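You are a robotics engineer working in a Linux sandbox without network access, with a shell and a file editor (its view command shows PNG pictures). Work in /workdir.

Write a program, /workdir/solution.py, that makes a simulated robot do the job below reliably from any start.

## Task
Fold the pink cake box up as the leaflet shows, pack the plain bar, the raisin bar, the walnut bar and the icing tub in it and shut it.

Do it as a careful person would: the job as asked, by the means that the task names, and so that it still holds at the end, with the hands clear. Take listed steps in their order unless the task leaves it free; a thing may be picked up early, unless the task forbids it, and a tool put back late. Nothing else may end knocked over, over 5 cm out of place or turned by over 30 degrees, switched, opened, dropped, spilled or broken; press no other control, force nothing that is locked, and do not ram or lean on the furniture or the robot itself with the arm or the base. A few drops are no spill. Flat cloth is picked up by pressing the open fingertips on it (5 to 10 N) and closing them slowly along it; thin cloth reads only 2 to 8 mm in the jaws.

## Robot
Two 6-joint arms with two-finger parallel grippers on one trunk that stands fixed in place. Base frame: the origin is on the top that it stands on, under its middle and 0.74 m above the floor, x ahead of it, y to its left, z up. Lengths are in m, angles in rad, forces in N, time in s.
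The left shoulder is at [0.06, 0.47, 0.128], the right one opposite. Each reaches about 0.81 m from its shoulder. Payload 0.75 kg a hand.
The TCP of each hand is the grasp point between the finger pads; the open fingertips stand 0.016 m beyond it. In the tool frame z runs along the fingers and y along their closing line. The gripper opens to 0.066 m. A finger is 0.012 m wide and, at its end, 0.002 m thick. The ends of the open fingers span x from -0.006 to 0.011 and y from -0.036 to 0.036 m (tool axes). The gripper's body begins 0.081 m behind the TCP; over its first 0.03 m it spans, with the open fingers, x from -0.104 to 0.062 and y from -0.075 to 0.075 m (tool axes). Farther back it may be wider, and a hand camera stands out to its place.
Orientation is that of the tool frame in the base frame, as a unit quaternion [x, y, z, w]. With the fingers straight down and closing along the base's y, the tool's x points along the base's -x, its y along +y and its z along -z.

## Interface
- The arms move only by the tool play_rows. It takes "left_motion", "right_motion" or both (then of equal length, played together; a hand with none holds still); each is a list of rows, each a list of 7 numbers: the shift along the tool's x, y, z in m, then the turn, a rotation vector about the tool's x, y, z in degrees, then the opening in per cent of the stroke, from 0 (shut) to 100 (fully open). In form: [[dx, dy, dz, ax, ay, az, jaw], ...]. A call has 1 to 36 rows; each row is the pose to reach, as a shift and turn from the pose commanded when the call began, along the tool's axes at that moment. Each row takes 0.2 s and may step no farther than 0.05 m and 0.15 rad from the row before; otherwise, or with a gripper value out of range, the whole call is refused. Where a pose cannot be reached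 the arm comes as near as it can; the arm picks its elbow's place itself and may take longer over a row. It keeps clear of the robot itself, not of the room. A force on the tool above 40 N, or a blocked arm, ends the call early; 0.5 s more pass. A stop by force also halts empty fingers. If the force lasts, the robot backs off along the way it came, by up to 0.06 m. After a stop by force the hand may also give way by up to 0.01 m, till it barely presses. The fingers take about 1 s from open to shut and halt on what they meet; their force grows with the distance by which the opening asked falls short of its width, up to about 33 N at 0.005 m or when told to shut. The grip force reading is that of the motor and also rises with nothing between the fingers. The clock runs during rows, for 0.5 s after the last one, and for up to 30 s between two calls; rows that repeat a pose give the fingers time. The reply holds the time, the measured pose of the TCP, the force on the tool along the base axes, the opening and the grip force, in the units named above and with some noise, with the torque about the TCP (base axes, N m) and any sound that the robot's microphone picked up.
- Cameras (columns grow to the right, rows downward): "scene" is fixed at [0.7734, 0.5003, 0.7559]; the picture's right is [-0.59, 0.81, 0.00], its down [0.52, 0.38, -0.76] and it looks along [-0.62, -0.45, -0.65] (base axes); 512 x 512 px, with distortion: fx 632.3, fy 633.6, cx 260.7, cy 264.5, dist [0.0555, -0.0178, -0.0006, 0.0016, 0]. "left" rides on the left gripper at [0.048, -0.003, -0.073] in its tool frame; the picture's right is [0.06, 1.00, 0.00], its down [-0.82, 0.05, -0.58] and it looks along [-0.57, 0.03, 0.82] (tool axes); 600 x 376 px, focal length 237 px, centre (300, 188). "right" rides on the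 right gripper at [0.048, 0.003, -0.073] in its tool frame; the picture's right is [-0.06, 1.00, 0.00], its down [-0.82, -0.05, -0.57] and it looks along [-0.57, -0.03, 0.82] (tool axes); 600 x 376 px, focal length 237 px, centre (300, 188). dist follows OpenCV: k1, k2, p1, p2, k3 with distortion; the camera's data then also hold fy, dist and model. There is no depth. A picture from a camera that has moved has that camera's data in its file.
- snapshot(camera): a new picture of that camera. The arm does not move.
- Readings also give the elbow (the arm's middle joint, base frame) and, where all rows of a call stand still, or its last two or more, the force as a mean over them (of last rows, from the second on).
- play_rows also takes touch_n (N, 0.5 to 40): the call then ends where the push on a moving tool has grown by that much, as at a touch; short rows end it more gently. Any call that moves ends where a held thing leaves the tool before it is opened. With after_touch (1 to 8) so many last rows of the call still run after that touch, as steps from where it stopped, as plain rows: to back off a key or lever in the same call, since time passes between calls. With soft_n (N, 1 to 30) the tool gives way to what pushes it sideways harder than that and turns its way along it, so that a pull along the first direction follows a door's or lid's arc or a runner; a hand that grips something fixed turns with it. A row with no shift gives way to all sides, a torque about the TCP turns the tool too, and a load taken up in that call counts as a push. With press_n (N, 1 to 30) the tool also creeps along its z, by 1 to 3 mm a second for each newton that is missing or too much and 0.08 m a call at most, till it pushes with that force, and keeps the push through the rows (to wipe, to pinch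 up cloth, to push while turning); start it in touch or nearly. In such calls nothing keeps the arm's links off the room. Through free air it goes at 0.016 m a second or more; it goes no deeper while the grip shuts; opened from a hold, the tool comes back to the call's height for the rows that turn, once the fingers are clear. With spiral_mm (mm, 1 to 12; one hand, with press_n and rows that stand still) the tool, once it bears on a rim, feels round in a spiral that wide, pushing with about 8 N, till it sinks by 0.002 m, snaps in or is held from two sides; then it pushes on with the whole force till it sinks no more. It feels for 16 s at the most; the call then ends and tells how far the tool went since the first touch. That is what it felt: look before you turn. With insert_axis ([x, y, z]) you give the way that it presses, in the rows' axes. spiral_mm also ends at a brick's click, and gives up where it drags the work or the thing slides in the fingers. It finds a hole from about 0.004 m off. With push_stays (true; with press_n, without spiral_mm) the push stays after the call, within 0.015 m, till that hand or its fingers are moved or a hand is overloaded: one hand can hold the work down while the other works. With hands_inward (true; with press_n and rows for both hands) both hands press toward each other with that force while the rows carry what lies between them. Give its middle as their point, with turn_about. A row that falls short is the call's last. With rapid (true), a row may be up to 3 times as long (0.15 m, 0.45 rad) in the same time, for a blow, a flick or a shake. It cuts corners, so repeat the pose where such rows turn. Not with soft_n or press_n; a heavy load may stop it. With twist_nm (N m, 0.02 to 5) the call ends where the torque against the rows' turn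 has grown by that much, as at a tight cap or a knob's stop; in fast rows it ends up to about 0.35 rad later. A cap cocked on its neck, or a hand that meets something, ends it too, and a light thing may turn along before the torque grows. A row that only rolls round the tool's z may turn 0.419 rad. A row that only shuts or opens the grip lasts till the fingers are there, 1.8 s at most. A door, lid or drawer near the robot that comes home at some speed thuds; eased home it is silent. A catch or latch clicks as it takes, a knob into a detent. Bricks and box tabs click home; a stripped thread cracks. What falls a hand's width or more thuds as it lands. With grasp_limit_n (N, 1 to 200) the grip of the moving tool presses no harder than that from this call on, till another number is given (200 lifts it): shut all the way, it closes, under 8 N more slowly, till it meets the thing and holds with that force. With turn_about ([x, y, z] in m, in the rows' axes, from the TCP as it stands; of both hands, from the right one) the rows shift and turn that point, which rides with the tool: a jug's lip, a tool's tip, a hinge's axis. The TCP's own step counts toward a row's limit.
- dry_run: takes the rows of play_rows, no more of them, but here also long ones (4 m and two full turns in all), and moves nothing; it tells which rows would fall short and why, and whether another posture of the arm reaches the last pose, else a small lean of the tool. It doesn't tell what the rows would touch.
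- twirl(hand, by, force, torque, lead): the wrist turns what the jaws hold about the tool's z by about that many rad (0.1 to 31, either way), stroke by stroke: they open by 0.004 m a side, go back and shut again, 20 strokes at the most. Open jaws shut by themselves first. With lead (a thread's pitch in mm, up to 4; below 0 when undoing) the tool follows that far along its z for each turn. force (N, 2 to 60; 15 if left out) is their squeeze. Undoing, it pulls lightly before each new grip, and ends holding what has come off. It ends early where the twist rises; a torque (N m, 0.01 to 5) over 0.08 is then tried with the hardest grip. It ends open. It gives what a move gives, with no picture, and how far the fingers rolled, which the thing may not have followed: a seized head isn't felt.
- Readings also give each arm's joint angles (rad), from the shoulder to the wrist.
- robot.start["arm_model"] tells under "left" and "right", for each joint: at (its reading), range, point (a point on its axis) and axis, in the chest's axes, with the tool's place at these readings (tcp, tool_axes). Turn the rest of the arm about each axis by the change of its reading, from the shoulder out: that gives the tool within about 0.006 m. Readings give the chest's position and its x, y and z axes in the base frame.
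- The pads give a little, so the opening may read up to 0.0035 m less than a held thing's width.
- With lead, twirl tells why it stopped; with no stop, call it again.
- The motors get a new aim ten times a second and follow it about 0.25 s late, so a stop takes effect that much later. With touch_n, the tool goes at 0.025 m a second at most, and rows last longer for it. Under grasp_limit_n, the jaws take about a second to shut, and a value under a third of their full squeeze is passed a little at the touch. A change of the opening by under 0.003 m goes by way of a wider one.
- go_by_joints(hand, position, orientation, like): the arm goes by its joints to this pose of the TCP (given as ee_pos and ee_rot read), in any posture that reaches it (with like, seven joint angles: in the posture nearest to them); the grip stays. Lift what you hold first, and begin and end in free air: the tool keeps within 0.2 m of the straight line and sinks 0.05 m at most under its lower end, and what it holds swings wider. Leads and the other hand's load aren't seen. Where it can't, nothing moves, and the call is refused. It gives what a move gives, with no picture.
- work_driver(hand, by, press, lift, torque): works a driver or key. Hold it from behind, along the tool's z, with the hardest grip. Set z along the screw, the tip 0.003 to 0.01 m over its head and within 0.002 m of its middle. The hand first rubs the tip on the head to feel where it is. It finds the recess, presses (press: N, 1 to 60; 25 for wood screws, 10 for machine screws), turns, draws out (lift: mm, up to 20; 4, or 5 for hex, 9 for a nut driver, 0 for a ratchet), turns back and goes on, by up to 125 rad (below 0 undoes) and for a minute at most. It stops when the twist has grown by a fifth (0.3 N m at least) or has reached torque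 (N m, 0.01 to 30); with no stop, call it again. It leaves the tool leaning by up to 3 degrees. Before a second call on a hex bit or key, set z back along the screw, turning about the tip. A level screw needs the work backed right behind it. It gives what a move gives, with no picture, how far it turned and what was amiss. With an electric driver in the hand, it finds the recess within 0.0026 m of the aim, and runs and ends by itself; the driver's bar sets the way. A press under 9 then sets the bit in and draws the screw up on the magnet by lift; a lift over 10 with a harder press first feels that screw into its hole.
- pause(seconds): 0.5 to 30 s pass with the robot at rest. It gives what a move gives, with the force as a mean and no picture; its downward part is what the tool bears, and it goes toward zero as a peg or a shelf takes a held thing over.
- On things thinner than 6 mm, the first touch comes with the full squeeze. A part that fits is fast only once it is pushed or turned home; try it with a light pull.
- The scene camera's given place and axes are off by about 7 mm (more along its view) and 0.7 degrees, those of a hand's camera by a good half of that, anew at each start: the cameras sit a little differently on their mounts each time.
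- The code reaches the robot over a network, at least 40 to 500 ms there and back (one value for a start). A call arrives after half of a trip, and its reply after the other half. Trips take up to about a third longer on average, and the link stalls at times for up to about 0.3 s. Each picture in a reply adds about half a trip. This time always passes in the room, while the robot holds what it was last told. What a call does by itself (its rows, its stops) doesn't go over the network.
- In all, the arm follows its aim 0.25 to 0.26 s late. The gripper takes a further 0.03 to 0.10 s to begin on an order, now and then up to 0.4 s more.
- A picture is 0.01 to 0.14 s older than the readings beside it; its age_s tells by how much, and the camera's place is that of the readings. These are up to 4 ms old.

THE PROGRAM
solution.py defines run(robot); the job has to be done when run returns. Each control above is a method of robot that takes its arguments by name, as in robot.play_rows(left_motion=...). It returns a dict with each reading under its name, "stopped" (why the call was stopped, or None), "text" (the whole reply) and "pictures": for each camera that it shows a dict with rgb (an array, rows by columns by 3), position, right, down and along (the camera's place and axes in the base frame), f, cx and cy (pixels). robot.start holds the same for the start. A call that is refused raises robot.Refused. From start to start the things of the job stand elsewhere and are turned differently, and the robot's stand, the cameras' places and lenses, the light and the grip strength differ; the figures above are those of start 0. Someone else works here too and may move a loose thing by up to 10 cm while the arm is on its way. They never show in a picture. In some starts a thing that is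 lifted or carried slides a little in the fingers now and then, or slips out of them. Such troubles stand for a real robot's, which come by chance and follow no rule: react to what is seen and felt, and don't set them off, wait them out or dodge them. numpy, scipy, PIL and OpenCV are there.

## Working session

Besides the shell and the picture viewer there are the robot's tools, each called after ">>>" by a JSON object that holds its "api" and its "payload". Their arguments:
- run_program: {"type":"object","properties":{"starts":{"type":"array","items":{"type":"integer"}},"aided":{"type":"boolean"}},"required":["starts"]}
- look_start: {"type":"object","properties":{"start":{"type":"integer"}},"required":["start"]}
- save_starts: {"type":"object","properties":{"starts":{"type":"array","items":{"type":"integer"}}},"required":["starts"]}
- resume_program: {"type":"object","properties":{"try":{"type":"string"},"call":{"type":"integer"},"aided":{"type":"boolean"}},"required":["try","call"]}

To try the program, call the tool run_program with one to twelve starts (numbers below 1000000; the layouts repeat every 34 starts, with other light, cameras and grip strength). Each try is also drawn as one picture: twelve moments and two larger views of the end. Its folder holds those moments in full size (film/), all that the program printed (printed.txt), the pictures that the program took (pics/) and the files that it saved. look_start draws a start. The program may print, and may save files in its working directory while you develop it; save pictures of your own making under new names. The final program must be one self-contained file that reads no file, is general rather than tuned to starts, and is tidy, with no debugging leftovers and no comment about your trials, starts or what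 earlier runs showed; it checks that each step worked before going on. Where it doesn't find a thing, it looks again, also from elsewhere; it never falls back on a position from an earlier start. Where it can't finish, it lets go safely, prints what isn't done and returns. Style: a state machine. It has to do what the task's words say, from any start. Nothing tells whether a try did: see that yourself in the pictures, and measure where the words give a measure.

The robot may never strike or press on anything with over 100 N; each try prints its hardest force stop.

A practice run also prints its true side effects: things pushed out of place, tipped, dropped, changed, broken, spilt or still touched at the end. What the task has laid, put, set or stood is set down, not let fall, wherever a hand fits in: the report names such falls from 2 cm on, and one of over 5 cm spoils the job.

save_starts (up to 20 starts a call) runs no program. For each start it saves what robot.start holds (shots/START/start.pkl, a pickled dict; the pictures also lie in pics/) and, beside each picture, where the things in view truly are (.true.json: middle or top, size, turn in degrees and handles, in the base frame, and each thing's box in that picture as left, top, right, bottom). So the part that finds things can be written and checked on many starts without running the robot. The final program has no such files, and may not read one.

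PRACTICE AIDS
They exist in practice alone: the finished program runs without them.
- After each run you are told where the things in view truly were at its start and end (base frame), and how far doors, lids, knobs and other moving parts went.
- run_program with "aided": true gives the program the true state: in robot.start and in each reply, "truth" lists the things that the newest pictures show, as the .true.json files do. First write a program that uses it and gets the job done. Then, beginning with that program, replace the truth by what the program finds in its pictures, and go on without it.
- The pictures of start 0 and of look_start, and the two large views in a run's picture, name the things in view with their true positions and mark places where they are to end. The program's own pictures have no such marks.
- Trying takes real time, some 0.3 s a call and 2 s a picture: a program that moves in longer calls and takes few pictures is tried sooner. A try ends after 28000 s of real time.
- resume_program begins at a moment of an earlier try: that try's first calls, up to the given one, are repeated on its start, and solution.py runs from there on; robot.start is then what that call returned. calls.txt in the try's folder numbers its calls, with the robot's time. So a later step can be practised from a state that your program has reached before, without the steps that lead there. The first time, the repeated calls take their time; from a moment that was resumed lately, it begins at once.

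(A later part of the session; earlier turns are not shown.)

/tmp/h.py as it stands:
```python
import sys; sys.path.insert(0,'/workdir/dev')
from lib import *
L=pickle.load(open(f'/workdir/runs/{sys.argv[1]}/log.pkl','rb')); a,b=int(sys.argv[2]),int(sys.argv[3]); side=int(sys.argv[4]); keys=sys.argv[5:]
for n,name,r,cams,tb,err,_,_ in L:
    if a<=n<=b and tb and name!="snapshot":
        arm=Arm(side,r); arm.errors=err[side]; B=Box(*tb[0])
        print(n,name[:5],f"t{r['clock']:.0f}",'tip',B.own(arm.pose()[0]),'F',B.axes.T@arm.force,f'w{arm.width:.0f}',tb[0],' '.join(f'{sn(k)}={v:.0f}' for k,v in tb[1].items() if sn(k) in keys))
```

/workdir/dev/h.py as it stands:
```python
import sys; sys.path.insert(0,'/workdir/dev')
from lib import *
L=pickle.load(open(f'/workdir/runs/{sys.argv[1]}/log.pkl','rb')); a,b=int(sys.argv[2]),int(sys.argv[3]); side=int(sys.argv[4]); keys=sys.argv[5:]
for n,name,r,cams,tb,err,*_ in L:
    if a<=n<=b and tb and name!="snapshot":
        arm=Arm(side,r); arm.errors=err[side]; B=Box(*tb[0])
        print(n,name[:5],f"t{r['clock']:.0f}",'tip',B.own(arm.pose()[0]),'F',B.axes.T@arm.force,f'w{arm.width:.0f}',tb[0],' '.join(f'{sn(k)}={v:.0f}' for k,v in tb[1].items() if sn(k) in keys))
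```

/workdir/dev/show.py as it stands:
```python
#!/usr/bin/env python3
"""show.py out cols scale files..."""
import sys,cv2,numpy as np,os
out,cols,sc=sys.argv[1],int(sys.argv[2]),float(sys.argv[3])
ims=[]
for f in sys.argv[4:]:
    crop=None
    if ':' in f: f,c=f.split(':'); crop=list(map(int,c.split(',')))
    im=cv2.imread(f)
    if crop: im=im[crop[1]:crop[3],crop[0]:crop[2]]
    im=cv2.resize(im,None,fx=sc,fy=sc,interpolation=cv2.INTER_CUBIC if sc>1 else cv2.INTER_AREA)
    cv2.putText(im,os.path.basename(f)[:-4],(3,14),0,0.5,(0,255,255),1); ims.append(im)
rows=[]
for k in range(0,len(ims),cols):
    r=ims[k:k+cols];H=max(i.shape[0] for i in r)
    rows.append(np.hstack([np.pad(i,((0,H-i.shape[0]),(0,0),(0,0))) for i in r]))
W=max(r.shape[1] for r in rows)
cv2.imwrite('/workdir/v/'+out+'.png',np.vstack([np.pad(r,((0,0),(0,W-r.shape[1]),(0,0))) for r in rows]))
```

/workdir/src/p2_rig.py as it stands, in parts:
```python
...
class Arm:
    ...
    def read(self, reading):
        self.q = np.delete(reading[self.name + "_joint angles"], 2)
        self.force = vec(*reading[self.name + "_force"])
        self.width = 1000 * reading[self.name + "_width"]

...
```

```bash
cd /workdir; cut -c1-210 runs/046_start8/out.txt | sed -n 1,135p
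```

```text
survey [1.4 1.3 1.5 1.5 1.2 2.1 0.6 0.9 1.5 1.  2.1 1.2 2.8 2.3 0.8 1.3]
gauge [ 0.6  0.6 -0.3] edge 302.5
MARK 37 surveyed
== line the box up for the back wall 1 t=141 [59]  box[ 231. -102.   20.] 
   seen [ 0.4 -0.2  0.1] 
== line the box up for the back wall 2 t=179 [74]  box[249. -98.  25.] 
   seen [-1.  -1.5  0.5] 
[80]   seesaw box[249. -99.  24.] tilt12 z13 
[80]     l tip[ 99.7 -72.4  -8.8] F[-0.1 -2.2  1.7] w0
   glance [ 1.4 -1.1  0.4]
[94]   held box[244. -92.  20.] back=12 be-=24 wing-=26 lid=-2
[94]     r tip[-110.  -64.   33.] F[ 1.3 -8.3 -5.7] w66
[94]     l tip[20.9  2.8  4.8] F[ 0.1  3.9 28.8] w0
[96]   gripped box[241. -92.  18.] back=87 be-=8 wing-=7 lid=-13
[96]     r tip[-81.6 -70.1  85. ] F[ 2.1  1.  -0.9] w1
[102]   overbent box[251. -90.  24.] be+=-47 back=157 be-=-50 lid=-83
[102]     r tip[ -6.6 -77.6  49. ] F[-5.1 -4.9 18.2] w2
[102]     l tip[27.5  4.2  5.4] F[ 2.8  4.3 27.6] w0
== fold the back wall 1 t=277 [112]  box[251. -89.  24.] be+=-25 back=84 wing+=-28 be-=-28 wing-=7 lid=-42
   seen [-1.   0.   0.3] 
== line the box up for the front wall 1 t=324 [129]  box[272. -93.   0.] be+=-25 wing+=-28 be-=-25 wing-=7
   seen [-0.7  0.8 -0.1] 
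[151]   overbent box[270. -92.  -1.] fe+=-26 front=149 be+=-25 back=81 fe-=-26 wing+=-28
[151]     r tip[ 22.7 -14.2  25.6] F[3.5 0.9 6.5] w0
[151]     l tip[-20.9  56.5   5.4] F[-0.3  0.2 25.4] w0
== fold the front wall 1 t=397 [159]  box[270. -93.  -1.] fe+=-12 front=88 be+=-25 back=81 fe-=-12 wing+=-28 be-=-25 wing-=7 lid=-44
   seen [-0.6  0.5  0.5] 
[174]   swept box[270. -94.  -1.] fe+=-12 front=89 be+=-25 back=81 fe-=154
[174]     r tip[ 55.2 -64.4  22.6] F[-1.1 -1.   1.5] w17
[174]     l tip[-9.4 26.   4.2] F[ 0.3  0.4 26.6] w0
[177]   squared box[267. -95.  -3.] fe+=-12 front=93 be+=-24 back=81 fe-=142
[177]     r tip[ 45.9 -75.6  22.6] F[ 3.5 -0.4 -0.1] w19
[189]   swept box[267. -95.  -3.] fe+=-12 front=87 be+=-24 back=91 fe-=88 be-=149 wing-=13
[189]     r tip[-59.1 -69.7  20.5] F[-3.5 -8.  -1.1] w24
[192]   squared box[272. -95.   0.] front=87 be+=-24 back=93 fe-=88 be-=146 wing-=8
[192]     r tip[-46.9 -76.6  22.7] F[-5.9 -1.   2.4] w26
[192]     l tip[-7.5 25.4  3.7] F[ 2.  -0.4 27.5] w0
== fold the right ears 1 t=479 [200]  box[273. -96.   0.] fe+=-12 front=87 be+=-24 back=81 fe-=88 wing+=-28 be-=86 wing-=8 lid=-48
   seen [-0.6 -0.1  0.5] fe-=76/88
[218]   swept box[273. -95.   1.] fe+=153 front=89 back=81 fe-=88 be-=86
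[218]     r tip[ -9.2 -25.8   5. ] F[ 1.1 -0.2 27.3] w0
[218]     l tip[56.4 65.9 21.3] F[-2.   2.2  1.7] w17
[221]   squared box[271. -95.   2.] fe+=142 front=92 back=81 fe-=88 be-=86
[221]     l tip[51.2 76.2 24. ] F[ 6.9 -5.  -2.6] w18
[232]   swept box[271. -95.   2.] fe+=87 front=86 be+=150 back=87 fe-=88 wing+=-43 be-=86
[232]     l tip[-57.4  68.4  20.7] F[ 0.1  5.8 -3.8] w23
[235]   squared box[271. -95.   2.] fe+=87 front=86 be+=138 back=92 fe-=88 wing+=-28 be-=86
[235]     l tip[-53.2  77.4  20.1] F[-6.5  4.  -2.9] w25
== fold the left ears 1 t=562 [243]  box[272. -94.   2.] fe+=87 be+=87 fe-=88 wing+=-28 be-=86 wing-=8 lid=-43
   seen [-0.5  0.  -0.1] fe-=76/88
[260]   level box[272. -96.   2.] fe+=87 front=86 be+=87 back=84 fe-=90 out-=90 in-=12 top-=80 be-=91
[260]     r tip[ -0.2 -80.2  48.3] F[-3.1 -2.7  0.9] w49
[260]     l tip[-8.  24.2  0. ] F[-0.   1.8 23.7] w0
[265]   pinched box[272. -96.   2.] fe+=87 front=86 be+=87 back=86 fe-=90 out-=89 in-=64 top-=99 be-=90
[265]     r tip[  0.4 -89.   17. ] F[-1.6  0.  11.1] w17
[271]   pinched box[273. -96.   2.] fe+=87 front=86 be+=87 back=86 fe-=90 out-=89 in-=74 top-=92 be-=90
[271]     r tip[  0.1 -90.   16.9] F[-1.   0.3 10.5] w15
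[277]   pinched box[273. -97.   2.] fe+=87 front=86 be+=87 back=85 fe-=90 out-=89 in-=82 top-=87 be-=90
[277]     r tip[ -0.4 -90.8  15.2] F[-1.3  0.5  7.6] w14
  STOP[280] stopped in row 12 (right hand): the force on the tool passed its limit at 42 N (the readings are from after th
[281]   pulled down box[273. -98.   2.] fe+=87 front=86 be+=86 back=85 fe-=89 out-=89 in-=72 top-=84 be-=89
[281]     r tip[-16.5 -97.2   7.5] F[ 0.5 -0.9  3.3] w47
[281]     l tip[-6.3 22.2  0.5] F[-0.1  3.8 24.2] w0
[282]   open box[273. -98.   2.] fe+=87 front=86 be+=86 back=85 fe-=90 out-=89 in-=81 top-=87 be-=90
[282]     r tip[-16.8 -97.4   7.3] F[-0.1 -0.8  1.2] w31
== roll the right wall 1 t=650 [289]  box[273. -98.   2.] fe+=87 be+=86 fe-=88 out-=51 wing+=-28 in-=45 top-=58 be-=86 wing-=8 lid=-44
   seen [-0.8  0.1 -0.1] fe-=81/88 in-=52/45 top-=52/58
[300]   propped box[ 273. -101.    2.] tilt6 z12 fe+=87 out+=7 be+=90 fe-=88 out-=67 in-=45 top-=58 be-=89
[300]     r tip[  1.  -77.8  60.7] F[-0.4 -1.2 -2.2] w66
[300]     l tip[-23.5  91.4  11.1] F[ 1.   0.9 20.9] w1
[302]   level box[ 273. -101.    2.] tilt4 z8 fe+=87 out+=4 be+=90 fe-=89 out-=67 in-=100 top-=15 be-=89
[302]     r tip[  1.9 -82.1  47.1] F[-1.5 -3.4  2.1] w52
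[307]   pinched box[ 272. -101.    1.] fe+=87 out+=2 be+=90 fe-=110 out-=78 in-=117 be-=89
[307]     r tip[  0.9 -80.3  25.1] F[ 3.6 10.2  7.5] w48
[313]   pinched box[273. -99.   2.] fe+=87 be+=90 fe-=144 out-=75 in-=112 be-=89
[313]     r tip[  2.1 -81.8  23.9] F[3.9 8.1 5.3] w48
[319]   pinched box[272. -99.   2.] fe+=87 out+=2 be+=90 fe-=89 out-=75 in-=114 top-=2 be-=89
[319]     r tip[  1.7 -81.7  21.4] F[ 4.1 10.1  6.2] w48
[322]   pulled down box[ 266. -103.   -2.] fe+=87 be+=88 fe-=88 out-=59 in-=96 top-=20 be-=89
[322]     r tip[-13.1 -87.1  14.6] F[ 4.6 10.3 11.2] w49
[322]     l tip[-24.3  90.8  10.8] F[ 0.9 -1.9 21. ] w3
[323]   open box[ 268. -102.   -1.] tilt2 z4 fe+=87 out+=2 be+=88 fe-=88 out-=60 in-=116 top-=-2 be-=89
[323]     r tip[ -8.7 -83.8  22.6] F[-1.9 -0.8 -1. ] w46
== roll the right wall 2 t=728 [331]  box[ 275. -123.    0.] tilt23 z25 fe+=86 out+=10 be+=80 fe-=87 out-=26 wing+=-28 in-=68 top-=14 be-=70 wing-=8 lid=-46
   seen [-31.9  -8.5   2.3] out+=-3/10 wing-=24/8 fe-=69/87 wing+=-50/-28 in-=26/68 lid=-64/-46 in+=7/1 top-=27/14 top+=7/1 be+=122/80 out-=47/26 be-=90/70
[345]   swept box[ 280. -123.    0.] fe+=130 out+=10 front=84 be+=107 back=75 fe-=87 out-=22 be-=70
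[345]     r tip[ -8.5 -24.4   5. ] F[-0.9 -2.4 27. ] w0
[345]     l tip[55.4 75.1 20.9] F[ 2.6 -1.9  1.7] w36
[348]   squared box[ 280. -123.    0.] fe+=121 out+=10 front=82 be+=100 back=69 fe-=87 out-=22 be-=70
[348]     l tip[49.1 74.4 24.8] F[ 4.1 -3.4  0.1] w19
[362]   swept box[ 275. -121.    3.] out+=10 be+=172 back=74 fe-=87 out-=22 wing+=-67 in-=68 top-=16 be-=70
[362]     r tip[-11.  -24.7   4.9] F[-3.5 -7.7 31.1] w0
[362]     l tip[-52.9  78.8  17.4] F[ 1.2  7.3 -7.7] w48
[365]   squared box[ 272. -119.    6.] fe+=86 out+=9 be+=172 back=72 fe-=87 out-=23 wing+=-69 in-=68 be-=70
[365]     r tip[-12.5 -24.9   5. ] F[-3.4 -4.7 28.6] w0
[365]     l tip[-48.3  76.9  20.4] F[ 2.6 -3.3 -4.4] w25
== stand the walls up 1 t=808 [373]  box[ 272. -119.    6.] fe+=86 out+=9 be+=103 back=65 wing+=-41 in-=67 top-=16 be-=70 wing-=-2 lid=-43
   seen [-1.  -2.8 -0.1] out+=2/9 wing-=6/-2 wing+=-34/-41 fe+=80/86 in-=42/67 in+=9/1 top-=42/16 top+=10/1 be-=84/70
[388]   swept box[ 272. -119.    6.] fe+=124 out+=9 front=82 be+=103 back=65 fe-=87 out-=23 be-=70
[388]     r tip[-11.2 -26.7   5.4] F[ 0.9 -0.4 26.2] w0
[388]     l tip[51.2 74.3 20. ] F[ 1.4 -1.1  0.5] w36
[391]   squared box[ 271. -118.    7.] fe+=140 out+=9 front=91 be+=103 back=66 fe-=87 out-=23 in-=67 be-=70
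[391]     l tip[52.2 75.9 21.7] F[ 6.6 -5.3 -1.9] w20
[405]   swept box[ 271. -118.    7.] fe+=87 out+=9 front=87 be+=125 back=66 fe-=87 out-=23 wing+=-40 be-=70
[405]     l tip[-57.   78.8  22. ] F[-0.3  0.8  0.1] w48
[408]   squared box[ 271. -118.    7.] fe+=87 out+=9 front=87 be+=144 back=90 fe-=87 out-=4 wing+=-40 be-=68
[408]     l tip[-52.8  75.8  21.9] F[-5.1  2.5  0. ] w25
== stand the walls up 2 t=890 [416]  box[ 273. -117.    7.] fe+=87 out+=9 be+=103 fe-=87 wing+=-40 in-=67 top-=16 be-=70 wing-=-2 lid=-46
   seen [-1.  -3.2 -0.1] out+=2/9 wing-=4/-2 fe-=27/87 fe+=81/87 in-=42/67 in+=9/1 top-=41/16 top+=10/1 be+=96/103 be-=79/70
== line the box up for the side walls 1 t=937 [437]  box[290. -72.   9.] fe+=86 out+=5 be+=103 out-=20 wing+=-40 in-=67 top-=25 be-=70 wing-=-2
   seen [-1.7 -1.2 -0. ] out+=-2/5 in-=47/67 in+=8/1 top-=43/25 top+=9/1
== line the box up for the side walls 2 t=983 [457]  box[274. -95.   2.] fe+=86 front=87 be+=103 back=77 fe-=87 out-=22 wing+=-40 in-=67 top-=25 be-=70 wing-=-2 lid=-46
   seen [-1.  -0.5  0.1] fe-=31/87 in-=49/67 in+=6/1 top-=44/25 top+=7/1
  STOP[479] stopped in row 2 (right hand): the force on the tool passed its limit at 43 N (the readings are from after the
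Trying to roll the right wall: stopped in row 2 (right hand): the force on the tool passed its limit at 43 N (the readings are from after the stop); the commanded pose is now the measured one
== roll the right wall 3 t=1046 [488]  box[273. -96.   3.] fe+=86 be+=86 back=81 fe-=88 out-=29 wing+=-40 in-=68 top-=32 be-=86 wing-=-2 lid=-46
   seen [-0.6  0.7 -0.1] fe-=77/88 in-=53/68 top-=47/32
[501]   propped box[ 269. -103.   -1.] tilt8 z15 fe+=86 out+=8 be+=86 fe-=88 out-=60 in-=69 top-=31 be-=89
[501]     r tip[  2.2 -81.3  59.4] F[-1.5 -6.3 -1.9] w66
[501]     l tip[-21.8  89.5  11.1] F[ 1.7  0.  22.1] w1
[503]   level box[ 268. -103.   -1.] tilt9 z15 fe+=86 out+=9 be+=86 fe-=97 out-=59 in-=96 top-=20 be-=89
[503]     r tip[  1.7 -84.2  47.4] F[-1.5 -5.   0.4] w50
[508]   pinched box[ 267. -102.   -2.] tilt2 z4 fe+=86 out+=2 front=90 be+=86 fe-=151 out-=76 in-=112 be-=89
[508]     r tip[ -0.7 -83.3  18.8] F[3.3 8.4 0.8] w47
[508]     l tip[-22.2  90.8   9.9] F[ 0.6 -0.7 20.1] w2
[514]   pinched box[ 268. -102.   -1.] tilt2 z4 fe+=86 out+=2 be+=86 fe-=90 out-=64 in-=100 top-=11 be-=89
[514]     r tip[  0.1 -95.   13.4] F[2.2 1.4 0.3] w48
[520]   pinched box[ 268. -101.   -1.] tilt2 z4 fe+=86 out+=3 be+=87 fe-=90 out-=65 in-=100 top-=11 be-=89
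[523]   pulled down box[ 262. -103.   -4.] tilt1 z3 fe+=86 be+=86 fe-=90 out-=42 in-=94 top-=26 be-=89
[523]     r tip[ -11.4 -102.7    7.2] F[ -1.5 -10.7  37. ] w49
[523]     l tip[-23.8  90.5   9.3] F[ 1.4 -0.2 22.8] w2
[524]   open box[ 264. -102.   -3.] tilt1 z3 fe+=86 be+=86 fe-=90 out-=55 in-=99 top-=6 be-=89
[524]     r tip[ -5.3 -90.8  16.3] F[ 1.2 -3.   1.1] w48
  STOP[525] stopped in row 12 (right hand): the held thing left the tool; the commanded pose is now the measured one
== roll the right wall 4 t=1132 [534]  box[ 252. -101.   -7.] fe+=86 out+=5 be+=89 fe-=75 out-=34 wing+=-40 in-=56 top-=14 be-=86 wing-=-2 lid=-46
```

```bash
cd /workdir; for s in 0 2 3 5 7 8 10 19 23 24 29; do echo "--- $s"; grep -E "^\[[0-9]+\]   (level|pinched|pulled down) box" -A1 runs/046_start$s/out.txt | grep -v "^--" | python3 -c "
import sys,re
L=sys.stdin.read().splitlines()
out=[]
for a,b in zip(L,L[1:]):
    if ' box' in a and 'tip' in b:
        tag=a.split()[1]
        s='-' if ' r tip' in b and abs(float(re.findall(r'-?[\d.]+',b.split('tip')[1])[1]))>60 else '+'
        d=dict(re.findall(r'(\S+)=(-?\d+)',a))
        if 'out'+s not in d: continue
        out.append(f\"{tag[:3]}{s} o{d.get('out'+s)} t{d.get('top'+s,0)} i{d.get('in'+s,0)}\"+(' '+b.split()[-1] if s=='-' else ''))
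print(' | '.join(out[:9]))
"; done; grep -h SOUND runs/046_start0/out.txt
```

```text
--- 0
lev- o90 t80 i13 w50 | pin- o90 t75 i106 w5 | pul- o90 t88 i92 w7 | lev+ o90 t79 i12 | pin+ o90 t74 i106 | pul+ o90 t88 i92 | pin+ o90 t89 i90
--- 2
lev- o90 t80 i12 w49 | pin- o89 t99 i65 w17 | pin- o89 t92 i75 w15 | pin- o90 t74 i107 w6 | pul- o90 t88 i92 w7 | lev+ o90 t78 i12 | pin+ o90 t75 i105 | pul+ o90 t88 i92 | pin+ o90 t88 i92
--- 3
lev- o91 t72 i18 w50 | pin- o90 t76 i104 w5 | pul- o90 t85 i95 w6 | lev+ o90 t78 i12 | pin+ o90 t74 i106 | pul+ o90 t88 i92 | pin+ o90 t88 i92
--- 5
lev- o90 t76 i16 w48 | pin- o90 t73 i107 w6 | pul- o90 t89 i92 w7 | lev+ o90 t76 i11 | pin+ o90 t74 i107 | pul+ o90 t88 i92 | pin+ o90 t89 i91
--- 7
lev- o90 t83 i10 w49 | pin- o90 t74 i106 w5 | pul- o90 t88 i92 w6 | lev+ o90 t78 i11 | pin+ o90 t75 i105 | pul+ o90 t89 i92 | pin+ o90 t89 i91
--- 8
lev- o90 t80 i12 w49 | pin- o89 t99 i64 w17 | pin- o89 t92 i74 w15 | pin- o89 t87 i82 w14 | pul- o89 t84 i72 w47 | lev- o67 t15 i100 w52 | pin- o78 t0 i117 w48 | pin- o75 t0 i112 w48 | pin- o75 t2 i114 w48
--- 10
lev- o90 t82 i11 w48 | pin- o89 t91 i76 w15 | pin- o90 t75 i106 w6 | pul- o90 t88 i92 w6 | lev+ o90 t79 i12 | pin+ o90 t75 i105 | pul+ o90 t89 i92 | pin+ o90 t90 i90
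--- 19
lev- o90 t76 i14 w48 | pin- o89 t90 i77 w14 | pin- o89 t84 i86 w13 | pin- o90 t75 i106 w5 | pul- o90 t88 i92 w6 | lev+ o90 t78 i12 | pin+ o90 t75 i106 | pul+ o90 t89 i91 | pin+ o90 t90 i90
--- 23
lev- o90 t81 i11 w49 | pin- o89 t93 i73 w16 | pin- o90 t75 i105 w5 | pul- o90 t88 i92 w6 | lev+ o90 t79 i13 | pin+ o90 t76 i104 | pul+ o90 t89 i91 | pin+ o90 t91 i89
--- 24
lev- o90 t79 i13 w49 | pin- o89 t92 i75 w15 | pin- o90 t76 i104 w5 | pul- o90 t88 i92 w6 | lev+ o90 t80 i11 | pin+ o90 t75 i106 | pul+ o90 t88 i92 | pin+ o90 t89 i91
--- 29
lev- o90 t80 i12 w50 | pin- o90 t76 i105 w6 | pul- o90 t88 i92 w6 | lev+ o90 t78 i12 | pin+ o90 t75 i106 | pul+ o90 t88 i92 | pin+ o90 t89 i91 | pin+ o90 t89 i90 | pin+ o90 t90 i90
  SOUND[267] heard click, click
  SOUND[298] heard click, click
```

```bash
cd /workdir; export OMP_NUM_THREADS=1 OPENBLAS_NUM_THREADS=1; python dev/h.py 046_start8 252 282 -1 out- top- in- ; grep -n -E "level box" runs/046_start2/out.txt runs/046_start0/out.txt | cut -c1-60
```

```text
252 play_ t591 tip [   9.9 -140.9   92.2] F [ 4.3 -0.2 -0.9] w8 [272. -96.   2.] out-=55 in-=7 top-=18
253 play_ t592 tip [   2.9 -129.2   92.2] F [ 3.5  0.5 -0.3] w25 [272. -96.   2.] out-=67 in-=6 top-=17
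254 play_ t593 tip [  -0.7 -117.4   86.6] F [-3.3 -1.6  0.3] w43 [272. -96.   2.] out-=79 in-=6 top-=16
255 play_ t594 tip [  -1.  -111.6   79. ] F [-1.7 -2.7 -0.1] w60 [272. -96.   2.] out-=88 in-=5 top-=16
256 play_ t595 tip [   0.3 -101.2   74.2] F [-2.  -3.2  0.6] w59 [272. -96.   2.] out-=90 in-=10 top-=23
257 play_ t596 tip [ -0.5 -93.3  67.9] F [-1.6 -2.   0.4] w60 [272. -96.   2.] out-=90 in-=13 top-=36
258 play_ t597 tip [ -0.1 -85.5  62.7] F [-1.2 -2.   0.9] w58 [272. -96.   2.] out-=90 in-=12 top-=52
259 play_ t598 tip [ -0.9 -79.8  54. ] F [-0.7 -1.6  2.5] w49 [272. -96.   2.] out-=90 in-=12 top-=70
260 play_ t599 tip [ -0.5 -77.6  48.3] F [-3.1 -2.7  0.9] w49 [272. -96.   2.] out-=90 in-=12 top-=80
261 play_ t600 tip [ -0.3 -77.   42.4] F [-1.4 -3.7  0.7] w48 [272. -96.   2.] out-=90 in-=12 top-=91
262 play_ t602 tip [ -0.4 -76.   31.9] F [-2.2 -2.1  1.2] w43 [272. -96.   2.] out-=90 in-=19 top-=102
263 play_ t603 tip [ -0.7 -79.   23.4] F [-2.5 -3.   0.5] w36 [272. -96.   2.] out-=90 in-=37 top-=101
264 play_ t605 tip [ -0.3 -82.2  17.2] F [-1.1 -2.   1.9] w26 [272. -96.   2.] out-=90 in-=50 top-=103
265 play_ t606 tip [  0.  -86.4  17. ] F [-1.6  0.1 11.1] w17 [272. -96.   2.] out-=89 in-=64 top-=99
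266 play_ t608 tip [  1.9 -77.4  42.2] F [ 3.   1.5 -0.1] w47 [272. -96.   2.] out-=82 in-=39 top-=72
267 play_ t609 tip [  2.3 -77.   43.1] F [ 2.2  2.4 -0.6] w47 [272. -96.   2.] out-=83 in-=39 top-=72
268 play_ t611 tip [  0.3 -76.7  32.5] F [-1.  -2.2  1.1] w43 [272. -96.   2.] out-=85 in-=52 top-=73
269 play_ t612 tip [ -0.7 -78.3  23.8] F [-0.8 -1.   1.4] w39 [272. -96.   2.] out-=88 in-=51 top-=87
270 play_ t613 tip [ -0.2 -83.5  16.8] F [-1.9 -1.6  1.7] w24 [272. -96.   2.] out-=90 in-=56 top-=100
271 play_ t615 tip [ -1.2 -87.4  16.9] F [-1.   0.3 10.5] w15 [273. -96.   2.] out-=89 in-=74 top-=92
272 play_ t617 tip [ -0.5 -77.2  40.9] F [ 2.5  2.2 -1.6] w47 [273. -96.   2.] out-=83 in-=44 top-=69
273 play_ t617 tip [ -0.3 -76.5  41.8] F [ 3.   1.9 -1.7] w47 [273. -96.   2.] out-=83 in-=44 top-=68
274 play_ t619 tip [  0.2 -75.8  32.7] F [-1.5 -2.9  0.7] w43 [273. -97.   2.] out-=86 in-=48 top-=76
275 play_ t620 tip [ -1.2 -78.   24.1] F [-2.  -2.7  1.2] w34 [273. -97.   2.] out-=88 in-=54 top-=86
276 play_ t621 tip [ -1.5 -82.2  16.1] F [-2.1 -1.8  0.7] w25 [273. -97.   2.] out-=89 in-=59 top-=96
277 play_ t623 tip [ -1.7 -87.1  15.2] F [-1.3  0.5  7.6] w14 [273. -97.   2.] out-=89 in-=82 top-=87
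278 play_ t625 tip [  0.9 -75.9  40.8] F [ 2.3  1.3 -2.4] w47 [273. -97.   2.] out-=83 in-=48 top-=65
279 play_ t626 tip [  0.3 -76.1  41. ] F [ 1.2  1.6 -1.9] w47 [273. -97.   2.] out-=83 in-=48 top-=65
280 play_ t629 tip [-17.4 -92.9   8. ] F [ 0.2 -1.3  5.8] w47 [273. -97.   2.] out-=89 in-=74 top-=85
281 play_ t632 tip [-17.9 -92.5   7.5] F [ 0.5 -0.9  3.3] w47 [273. -98.   2.] out-=89 in-=72 top-=84
282 play_ t633 tip [-18.1 -92.6   7.3] F [-0.1 -0.8  1.2] w31 [273. -98.   2.] out-=89 in-=81 top-=87
runs/046_start2/out.txt:51:[249]   level box[326. -91.   2.]
runs/046_start2/out.txt:69:[309]   level box[326. -91.   0.]
runs/046_start0/out.txt:55:[260]   level box[323. -96.   1.]
runs/046_start0/out.txt:67:[291]   level box[323. -97.   0.]
```

```bash
cd /workdir; export OMP_NUM_THREADS=1 OPENBLAS_NUM_THREADS=1; python dev/h.py 046_start2 249 256 -1 out- top- in- ; echo;  python dev/h.py 046_start2 309 315 1 out+ top+ in+; echo; python dev/h.py 046_start0 260 266 -1 out- top- in- ; echo;  python dev/h.py 046_start0 291 297 1 out+ top+ in+; grep -n -E "level box" runs/046_start{10,19,24,29}/out.txt | cut -c1-60
```

```text
249 play_ t580 tip [ -5.  -82.1  48.3] F [-2.1 -2.3  0.4] w49 [326. -91.   2.] in-=12 top-=80 out-=90
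250 play_ t582 tip [ -5.8 -79.7  42.7] F [-3.6 -2.2  0.6] w47 [326. -91.   2.] in-=14 top-=90 out-=90
251 play_ t583 tip [ -4.9 -80.2  32.3] F [-2.6 -2.   1. ] w43 [326. -91.   2.] in-=25 top-=98 out-=90
252 play_ t584 tip [ -5.6 -81.1  23.4] F [-1.7 -2.6  1.2] w36 [326. -91.   2.] in-=34 top-=103 out-=90
253 play_ t585 tip [ -5.1 -87.1  17.2] F [-1.6 -1.8  1.4] w24 [326. -91.   2.] in-=52 top-=103 out-=90
254 play_ t587 tip [ -4.7 -89.7  16.7] F [0.7 3.4 5.4] w17 [326. -91.   2.] in-=65 top-=99 out-=89
255 play_ t589 tip [ -4.8 -81.2  41.9] F [ 2.7  1.  -0.8] w48 [326. -91.   2.] in-=40 top-=73 out-=81
256 play_ t590 tip [ -5.  -80.9  42. ] F [ 2.3  2.3 -1.3] w48 [326. -91.   2.] in-=40 top-=73 out-=81

309 play_ t698 tip [-3.5 77.5 49.1] F [-2.3  4.4  0.9] w49 [326. -91.   0.] in+=12 top+=78 out+=90
310 play_ t699 tip [-3.5 76.2 42. ] F [-2.3  4.1  0.7] w47 [326. -91.   0.] in+=11 top+=93 out+=90
311 play_ t700 tip [-4.1 77.3 33.7] F [-2.5  4.2  1.4] w43 [326. -91.   0.] in+=20 top+=100 out+=89
312 play_ t702 tip [-6.9 78.4 24.5] F [-1.7  3.   1.4] w39 [326. -91.   0.] in+=34 top+=101 out+=89
313 play_ t703 tip [-4.9 83.2 13.1] F [-3.1  3.7  0.6] w26 [326. -91.   0.] in+=54 top+=102 out+=90
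314 play_ t706 tip [-4.9 91.3 13.9] F [ 0.8 -2.4 -0.3] w6 [326. -91.   0.] in+=105 top+=75 out+=90
315 play_ t707 tip [-5.2 91.8 13.3] F [-0.4 -0.9 -1. ] w6 [326. -91.   0.] in+=105 top+=75 out+=90

260 play_ t623 tip [ -2.2 -74.9  48.7] F [-2.1 -2.4  0.8] w50 [323. -96.   1.] in-=13 top-=80 out-=90
261 play_ t624 tip [ -2.5 -73.   42.6] F [-2.8 -2.4  0.2] w47 [323. -96.   1.] in-=13 top-=91 out-=90
262 play_ t626 tip [ -2.4 -74.3  32.4] F [-3.5 -1.9  0.9] w43 [323. -96.   1.] in-=19 top-=103 out-=90
263 play_ t627 tip [ -2.7 -75.2  24.1] F [-2.  -0.7  0.6] w34 [323. -96.   1.] in-=36 top-=104 out-=90
264 play_ t628 tip [ -1.6 -80.8  15.8] F [-2.5 -0.7  1. ] w24 [323. -96.   1.] in-=53 top-=103 out-=90
265 play_ t630 tip [ -1.5 -89.   16.3] F [0.  2.1 1.2] w5 [323. -96.   1.] in-=106 top-=75 out-=90
266 play_ t631 tip [ -1.5 -89.   16.3] F [-0.1  2.   1.2] w6 [323. -96.   1.] in-=106 top-=75 out-=90

291 play_ t690 tip [-1.6 83.7 48.3] F [-2.7  3.9  1. ] w48 [323. -97.   0.] out+=90 top+=79 in+=12
292 play_ t691 tip [-1.6 83.1 41.3] F [-2.1  3.6  0. ] w48 [323. -97.   0.] out+=90 top+=93 in+=11
293 play_ t692 tip [-2.1 83.1 35. ] F [-2.2  4.5  1.7] w43 [323. -97.   0.] out+=89 top+=101 in+=17
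294 play_ t694 tip [-4.9 83.4 23.6] F [-2.7  4.2  0.5] w36 [323. -97.   0.] out+=89 top+=100 in+=37
295 play_ t695 tip [-3.6 89.1 16.5] F [-2.6  4.5  1. ] w26 [323. -97.   0.] out+=90 top+=102 in+=53
296 play_ t696 tip [-3.3 96.8 16.8] F [0.  0.6 3.3] w6 [323. -97.   0.] out+=90 top+=74 in+=106
297 play_ t698 tip [-3.3 96.8 16.8] F [-1.2  0.2 -0.4] w6 [323. -97.   0.] out+=90 top+=74 in+=106
runs/046_start10/out.txt:54:[250]   level box[272. -91.   2.
runs/046_start10/out.txt:68:[293]   level box[274. -94.   1.
runs/046_start19/out.txt:72:[334]   level box[278. -93.  -1.
runs/046_start19/out.txt:88:[380]   level box[279. -94.  -1.
runs/046_start24/out.txt:78:[361]   level box[ 279. -100.   
runs/046_start24/out.txt:93:[404]   level box[ 279. -100.   
runs/046_start29/out.txt:76:[344]   level box[ 326. -100.   
runs/046_start29/out.txt:88:[379]   level box[ 327. -100.   
```

```bash
cd /workdir; ls runs/046_start8/ | tr '\n' ' ' | cut -c1-900; python dev/show.py a 3 1 runs/046_start8/289_scene.png runs/046_start8/331_scene.png runs/046_start8/373_scene.png
```

```text
002_scene.png 004_right.png 006_right.png 008_right.png 010_right.png 012_right.png 014_right.png 016_right.png 018_right.png 021_left.png 023_left.png 025_left.png 027_left.png 029_left.png 031_left.png 033_left.png 035_left.png 037_scene.png 056_right.png 057_left.png 059_scene.png 071_right.png 072_left.png 074_scene.png 092_scene.png 109_right.png 110_left.png 112_scene.png 126_right.png 127_left.png 129_scene.png 156_right.png 157_left.png 159_scene.png 197_right.png 198_left.png 200_scene.png 240_right.png 241_left.png 243_scene.png 286_right.png 287_left.png 289_scene.png 328_right.png 329_left.png 331_scene.png 370_right.png 371_left.png 373_scene.png 413_right.png 414_left.png 416_scene.png 434_right.png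 435_left.png 437_scene.png 454_right.png 455_left.png 457_scene.png 485_right.png 486_left.png 488_scene.png 531_right.png 532_left.png 534_scene.png 578_right.png 579_left.png 
```

View /workdir/v/a.png

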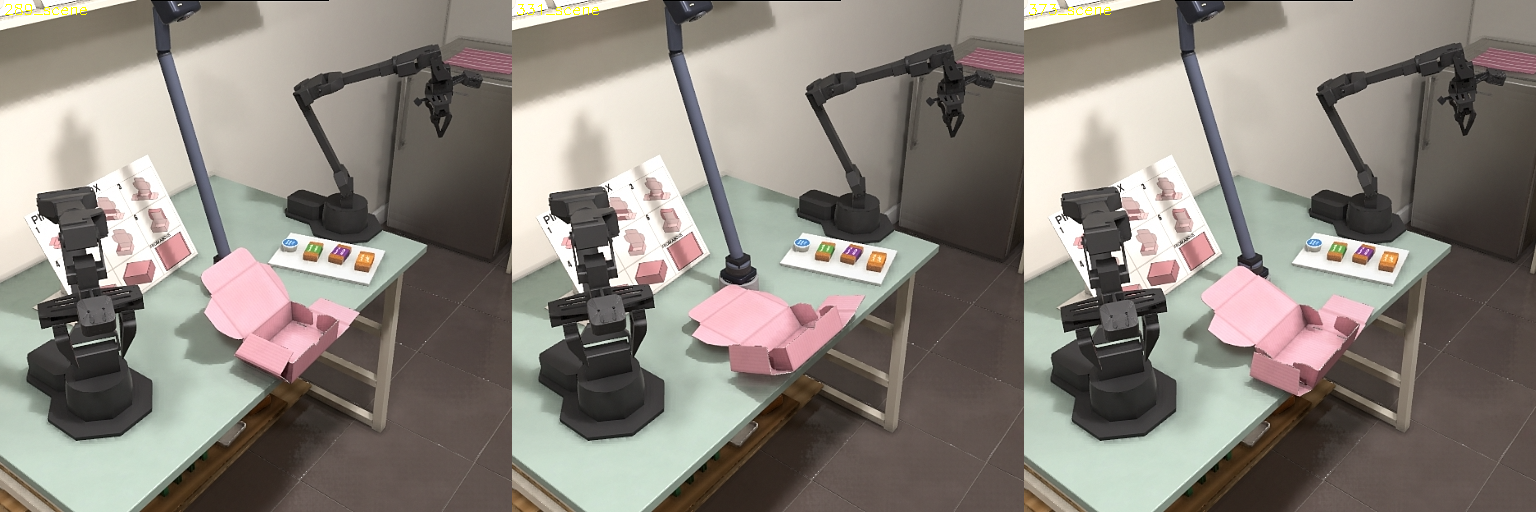

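```bash
cd /workdir; cut -c1-200 runs/046_start29/out.txt | sed -n '12,42p;100,153p'
```

```text
== line the box up for the back wall 3 t=220 [96]  box[ 297. -101.   27.] 
   seen [ 0.1 -0.   0.1] 
[102]   seesaw box[ 297. -101.   26.] tilt6 z7 
[102]     l tip[100.6 -74.9  -1.7] F[-0.1 -1.1  2.2] w0
   glance [-0.4  0.2  0.1]
[116]   held box[302. -88.  16.] back=12 be-=24
[116]     r tip[-110.2  -65.1   32.8] F[ 3.1 -7.7 -4.8] w66
[116]     l tip[14.1 -5.8  6.2] F[-0.7  7.  27.7] w0
[118]   gripped box[297. -90.  11.] tilt6 z7 back=82 front=6 lid=12 be-=11 wing-=-51
[118]     r tip[-83.9 -80.1  71.9] F[ 2.  -5.8 -6.9] w2
[118]     l tip[ 8.5 -6.9 10.4] F[-1.5  7.6 29.2] w0
[120]   overbent box[324. -78.  22.] back=121 lid=-46 be-=-2 wing-=-72
[120]     r tip[ -8.  -90.9  51.4] F[ -8.3 -10.9   8.8] w2
[120]     l tip[38.7 -3.1  6.3] F[ 4.5  8.8 28.9] w0
  STOP[121] stopped in row 11 (left hand): the force on the tool passed its limit at 43 N (the readings are from after the
Trying to fold the back wall: stopped in row 11 (left hand): the force on the tool passed its limit at 43 N (the readings are from after the stop); the commanded pose is now the measured one
== fold the back wall 1 t=318 [132]  box[321. -79.  19.] back=61 lid=-24 be-=2 wing-=-42
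   seen [0.6 0.1 0.4] 
== line the box up for the back wall 4 t=364 [149]  box[301. -95.  36.] back=56 lid=-24 be-=2 wing-=-42
   seen [-0.   0.2 -0. ] 
[161]   gripped box[301. -95.  36.] back=86 lid=-13 be-=2 wing-=-140
[161]     r tip[-81.8 -71.1  83.8] F[-0.1 -1.2 -3.3] w16
[161]     l tip[23.8  6.3  5.9] F[-0.2  0.5 26.8] w0
[168]   overbent box[304. -93.  37.] be+=-62 back=158 lid=-78 be-=-54 wing-=-140
[168]     r tip[-16.  -72.   49.4] F[-10.3  -5.1  23.6] w16
[168]     l tip[26.7  6.4  5.9] F[ 2.4  3.1 28.5] w0
== fold the back wall 2 t=458 [178]  box[305. -95.  39.] be+=-34 back=86 lid=-35 be-=-30 wing-=-81
   seen [-0.5  0.8  0.8] wing-=-49/-81
== line the box up for the front wall 1 t=508 [198]  box[319. -92.   2.] be+=-35 back=84 lid=-39 be-=-30 wing-=-81
   seen [-1.3  0.3  0.2] wing-=-49/-81
== line the box up for the front wall 2 t=543 [212]  box[326. -95.   1.] be+=-35 be-=-30 wing-=-81
== slide the tray to the things 1 t=962 [408]  box[233.  -5.  -1.] top+=89 out+=90 in+=91 be+=90 fe+=90 back=86 wing+=-11 front=89 lid=-37 out-=90 fe-=90 top-=88 be-=90 in-=92 wing-=-81
   seen [-0.3 -0.2  0.7] wing-=-47/-81
[418]   gripped box[233.  -5.  -1.] top+=89 out+=90 in+=91 be+=90 fe+=90 back=89 front=89 lid=-44 in-=92 wing-=-81
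[418]     r tip[-115.3 -108.4  127.6] F[-0.1  3.  -0.2] w0
[418]     l tip[16.8 18.2  0.4] F[ 0.1  0.5 24.4] w0
[421]   let go box[233.  -5.  -1.] top+=89 out+=90 in+=91 be+=90 fe+=90 back=89 front=89 fe-=90 in-=92 wing-=-81
[421]     r tip[ -68.8 -102.   144. ] F[1.1 3.9 0.7] w24
[431]   pinched box[232.  -3.  -4.] top+=89 out+=90 in+=91 be+=90 fe+=90 back=91 front=89 lid=-44 wing-=-84
[431]     r tip[-84.7 -52.3 135.7] F[-0.1 -3.5 -0.5] w19
== fold the right wing 1 t=1040 [440]  box[232.  -3.  -4.] top+=89 out+=90 in+=91 be+=90 fe+=90 back=91 wing+=-11 front=89 lid=-44 out-=90 fe-=90 top-=88 be-=90 in-=92 wing-=-84
   seen [-0.3 -0.2  0.6] wing-=-49/-84
[448]   gripped box[232.  -4.  -4.] top+=89 out+=90 in+=91 fe+=90 back=91 front=89 lid=-44 fe-=90 in-=92 wing-=-84
[448]     r tip[-106.6 -107.7  131.5] F[-0.7  4.5 -0.6] w0
[448]     l tip[17.5 16.2 -0.2] F[-0.7  4.1 24.4] w0
[451]   let go box[232.  -4.  -4.] top+=89 out+=90 in+=90 fe+=90 back=91 front=89 fe-=90 top-=88 in-=92 wing-=-84
[451]     r tip[ -58.9 -102.5  144.5] F[1.7 4.4 0.9] w24
[461]   pinched box[232.  -2.  -8.] top+=89 out+=90 in+=90 fe+=90 back=91 front=89 lid=-40 in-=92 wing-=-84
[461]     r tip[-76.5 -51.9 136.3] F[ 0.  -3.4 -1.3] w18
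[461]     l tip[18.5 16.6  0.7] F[-0.6  2.5 24.3] w0
== fold the right wing 2 t=1116 [470]  box[232.  -3.  -8.] top+=89 out+=90 in+=90 fe+=90 back=91 wing+=-10 front=89 lid=-43 out-=90 fe-=90 top-=88 be-=90 in-=92 wing-=-84
   seen [ 0.1 -1.   0.2] wing-=-49/-84
== slide the tray to the things 2 t=1150 [484]  box[233.  -6.   0.] top+=90 out+=90 in+=91 fe+=90 back=91 wing+=-10 front=89 lid=-42 out-=90 fe-=90 top-=88 be-=90 in-=92 wing-=-84
   seen [-0.2 -0.   0.4] wing-=-49/-84
[491]   gripped box[233.  -6.   0.] top+=90 out+=90 in+=90 fe+=90 back=91 front=89 lid=-44 fe-=90 in-=92 wing-=-84
[491]     r tip[-104.1 -108.1  131.9] F[0.1 2.6 1.1] w0
[491]     l tip[17.1 17.1  0.4] F[-1.5  3.6 25.8] w0
[494]   let go box[233.  -6.   0.] top+=90 out+=90 in+=90 fe+=90 back=91 front=89 fe-=90 top-=88 in-=92 wing-=-84
[494]     r tip[ -56.1 -102.4  144.3] F[2.1 3.  0.2] w24
[504]   pinched box[233.  -4.  -4.] top+=90 out+=90 in+=90 fe+=90 back=91 front=89 lid=-36 in-=92 wing-=-84
[504]     r tip[-72.2 -52.4 137.7] F[-0.7 -3.8 -0.8] w19
== fold the right wing 3 t=1224 [513]  box[233.  -5.  -4.] top+=90 out+=90 in+=90 fe+=90 back=91 wing+=-10 front=89 lid=-44 out-=90 fe-=90 top-=88 in-=92 wing-=-84
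   seen [-0.3 -0.8  0.6] wing-=-50/-84
[524]   gripped box[233.  -6.  -4.] top+=89 out+=90 in+=90 fe+=90 back=91 front=89 out-=90 fe-=90 in-=92 wing-=-84
[524]     r tip[-109.7 -108.7  133.2] F[ 0.3  2.  -0.3] w0
[524]     l tip[17.2 15.3  0.3] F[-1.3  2.9 25. ] w0
[527]   let go box[233.  -6.  -4.] top+=89 out+=90 in+=90 fe+=90 back=91 front=89 out-=90 fe-=90 in-=92 wing-=-84
[527]     r tip[ -60.6 -102.7  146.7] F[ 1.2  4.2 -0.4] w24
[537]   pinched box[233.  -5.  -7.] top+=89 out+=90 in+=90 fe+=90 back=91 front=89 lid=-42 in-=92 wing-=-84
[537]     r tip[-78.1 -52.7 135.9] F[ 0.  -3.6 -0.4] w19
== fold the right wing 4 t=1304 [546]  box[233.  -5.  -7.] top+=89 out+=90 in+=90 fe+=90 back=91 wing+=-10 front=89 lid=-44 out-=90 fe-=90 top-=88 be-=90 in-=92 wing-=-84
   seen [ 0.1 -1.   0.6] wing-=-50/-84
== slide the tray to the things 3 t=1333 [557]  box[231.  -3.   0.] top+=90 out+=90 in+=91 fe+=90 back=91 wing+=-10 front=89 lid=-43 out-=90 fe-=90 top-=88 be-=90 in-=92 wing-=-83
   seen [ 0.2 -0.9 -0.1] wing-=-50/-83
[567]   gripped box[231.  -4.   0.] top+=90 out+=90 in+=91 fe+=90 back=91 front=89 lid=-44 in-=92 wing-=-83
[567]     r tip[-104.3 -106.6  134.1] F[0.4 4.  0.4] w0
[567]     l tip[16.  17.8 -0.5] F[-0.3  1.7 24.2] w0
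[570]   let go box[231.  -4.   0.] top+=90 out+=90 in+=91 fe+=90 back=91 front=89 fe-=90 top-=88 in-=91 wing-=-83
[570]     r tip[ -55.2 -101.1  146.7] F[1.3 3.  0.9] w24
[580]   pinched box[230.  -2.  -4.] top+=89 out+=90 in+=90 fe+=90 back=91 front=89 lid=-38 in-=91 wing-=-84
[580]     r tip[-72.9 -52.9 136.9] F[ 0.4 -2.9 -1.3] w19
== fold the right wing 5 t=1412 [589]  box[230.  -3.  -4.] top+=89 out+=90 in+=90 be+=90 fe+=90 back=91 wing+=-10 front=89 lid=-42 out-=90 fe-=90 top-=88 in-=91 wing-=-84
   seen [ 0.3 -0.6 -0. ] wing-=-50/-84
Giving up: could not fold the right wing. Not done: wings, packing, shutting.
MARK 589 end
```

```bash
cd /workdir; cut -c1-200 runs/046_start3/out.txt | sed -n '4,34p'; for s in 0 2 5 7 8 10 19 23 24; do grep -E "seesaw box|held box|gripped box.*back|overbent box.*lid=-[78]|fold the back wall|glance" runs/046_start$s/out.txt | head -6| cut -c1-130; echo; done
```

```text
== line the box up for the back wall 1 t=142 [59]  box[293. -95.  27.] 
   seen [-1.1 -2.  -0. ] 
[63]   seesaw box[296. -96.  26.] tilt16 z18 
[63]     l tip[ 99.8 -72.5 -12.5] F[-0.3 -0.8  1.9] w0
   glance [-0.3  2.1  0.3]
[76]   held box[285. -90.  22.] be-=23 back=17 wing-=7
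[76]     r tip[-110.   -62.    33.9] F[ 2.3 -5.7 -4.3] w66
[76]     l tip[23.2 -4.   5.3] F[ 0.   3.1 27.1] w0
[78]   gripped box[280. -91.  18.] tilt10 z12 front=10 be-=8 back=76 wing-=-50 lid=27
[78]     r tip[-83.8 -76.6  75.9] F[ 3.3 -4.5 -5.1] w5
[78]     l tip[17.7 -4.5 10.4] F[ 0.4  6.5 28.4] w0
[81]   overbent box[307. -82.  31.] be-=-6 back=116 wing-=-58 lid=-7
[81]     r tip[-10.5 -92.6  48.3] F[ -9.4 -12.8   8.1] w6
[81]     l tip[46.  -2.5  4.9] F[ 4.  12.3 31.4] w0
  STOP[82] stopped in row 5 (left hand): the force on the tool passed its limit at 43 N (the readings are from after the 
Trying to fold the back wall: stopped in row 5 (left hand): the force on the tool passed its limit at 43 N (the readings are from after the stop); the commanded pose is now the measured one
== fold the back wall 1 t=242 [93]  box[308. -78.  33.] back=61 wing-=-32 lid=4
   seen [ 0.4  0.5 -0.3] 
== line the box up for the back wall 2 t=292 [112]  box[298. -97.  33.] wing-=-31 lid=4
   seen [-0.7 -1.2  0.2] 
[126]   gripped box[296. -97.  33.] back=77 wing-=-7
[126]     r tip[-83.6 -70.8  81.1] F[-0.6 -1.9 -3.7] w1
[126]     l tip[20.7  5.   5.2] F[ 0.8  3.2 27.3] w0
[132]   overbent box[298. -97.  35.] be+=-55 be-=-51 back=156 wing-=-8 lid=-79
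[132]     r tip[-13.  -72.   48.8] F[-4.8 -3.5 21.5] w1
[132]     l tip[22.   4.6  5.2] F[ 3.6  4.6 29.1] w0
== fold the back wall 2 t=390 [142]  box[298. -97.  35.] be+=-30 be-=-28 back=84 wing-=-17 lid=-40
   seen [-1.1 -2.  -0.1] 
== line the box up for the front wall 1 t=444 [162]  box[313. -88.   6.] be+=-29 be-=-28 back=83 wing-=-17 lid=-44
   seen [-1.7 -1.   0.2] 
== line the box up for the front wall 2 t=488 [180]  box[319. -86.   2.] be+=-30 be-=-28 wing-=-17
[58]   seesaw box[301. -98.  25.] tilt13 z14 
   glance [0.3 1.4 0.2]
[73]   held box[294. -90.  17.] be-=20 back=15 wing-=15
[75]   gripped box[290. -90.  14.] be-=6 back=85 wing-=11 lid=-9
[82]   overbent box[302. -88.  22.] be-=-50 back=157 lid=-82
== fold the back wall 1 t=240 [92]  box[301. -88.  22.] be-=-27 back=84 wing-=6 lid=-42 be+=-31

[65]   seesaw box[297. -97.  26.] tilt11 z12 
   glance [ 0.4 -1.1  0.7]
[82]   held box[295. -84.  18.] be-=20 back=16 wing-=12
[84]   gripped box[290. -84.  14.] be-=5 back=88 wing-=8 lid=-11
[90]   overbent box[304. -80.  23.] be-=-50 back=158 lid=-87 be+=-61
== fold the back wall 1 t=245 [100]  box[303. -80.  23.] be-=-26 back=84 lid=-44 be+=-34

[99]   seesaw box[295. -98.  24.] tilt14 z16 
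   glance [-0.2  1.8  0.9]
[114]   held box[287. -90.  17.] be-=19 back=14 wing-=14
[116]   gripped box[285. -91.  16.] be-=7 back=81 wing-=10 lid=-4
[121]   overbent box[295. -90.  22.] be-=-50 back=156 lid=-81
== fold the back wall 1 t=359 [131]  box[294. -90.  22.] be-=-27 back=84 wing-=7 lid=-38 be+=-30

[79]   seesaw box[304. -99.  24.] tilt12 z12 
   glance [ 1.1 -0.5  0. ]
[93]   held box[300. -85.  16.] back=15 be-=20 wing-=14
[95]   gripped box[296. -85.  12.] back=87 lid=-10 be-=6 wing-=10
[101]   overbent box[311. -81.  22.] back=158 lid=-87 be-=-48
== fold the back wall 1 t=276 [111]  box[309. -81.  22.] be+=-33 back=84 lid=-42 be-=-26 wing-=4

[80]   seesaw box[249. -99.  24.] tilt12 z13 
   glance [ 1.4 -1.1  0.4]
[94]   held box[244. -92.  20.] back=12 be-=24 wing-=26 lid=-2
[96]   gripped box[241. -92.  18.] back=87 be-=8 wing-=7 lid=-13
[102]   overbent box[251. -90.  24.] be+=-47 back=157 be-=-50 lid=-83
== fold the back wall 1 t=277 [112]  box[251. -89.  24.] be+=-25 back=84 wing+=-28 be-=-28 wing-=7 lid=-42

[65]   seesaw box[249. -93.  26.] tilt12 z13 
   glance [ 0.9 -0.3 -0. ]
[81]   held box[248. -82.  22.] back=18 wing-=22 lid=6
[83]   gripped box[248. -82.  22.] back=73 wing-=7
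[90]   overbent box[252. -81.  25.] be-=-56 back=159 be+=-64 wing-=7 lid=-86
== fold the back wall 1 t=258 [100]  box[252. -81.  24.] be-=-30 back=86 be+=-36 wing-=10 lid=-42

[150]   seesaw box[252. -97.  23.] tilt14 z15 
   glance [-0.  -0.9  0.1]
[164]   held box[250. -90.  22.] be-=16 back=19 wing-=20 lid=4
[166]   gripped box[251. -90.  22.] be-=2 back=74 wing-=7
[173]   overbent box[253. -90.  24.] be-=-55 back=158 be+=-62 wing-=7 lid=-83
== fold the back wall 1 t=447 [183]  box[253. -90.  24.] be-=-30 back=85 be+=-34 wing-=11 lid=-42

[59]   seesaw box[304. -92.  24.] tilt16 z16 
   glance [0.4 0.  0.6]
[75]   held box[303. -92.  24.] back=17 be-=15 wing-=22 lid=2
[77]   gripped box[303. -93.  24.] back=75 be-=4 wing-=7
[82]   overbent box[305. -92.  26.] be+=-57 back=157 be-=-51 wing-=7 lid=-79
== fold the back wall 1 t=234 [92]  box[305. -93.  26.] be+=-31 back=84 be-=-28 wing-=11 lid=-40

[160]   seesaw box[ 252. -103.   24.] tilt16 z16 
   glance [0.9 1.7 0.4]
[174]   held box[ 252. -101.   22.] back=17 lid=3 wing-=29
[176]   gripped box[ 252. -101.   22.] back=72 lid=3 wing-=-4
[183]   overbent box[ 255. -100.   24.] back=158 be-=-54 lid=-83 be+=-61 wing-=4
== fold the back wall 1 t=545 [193]  box[ 255. -100.   24.] back=85 be-=-29 lid=-42 be+=-34 wing-=4
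```

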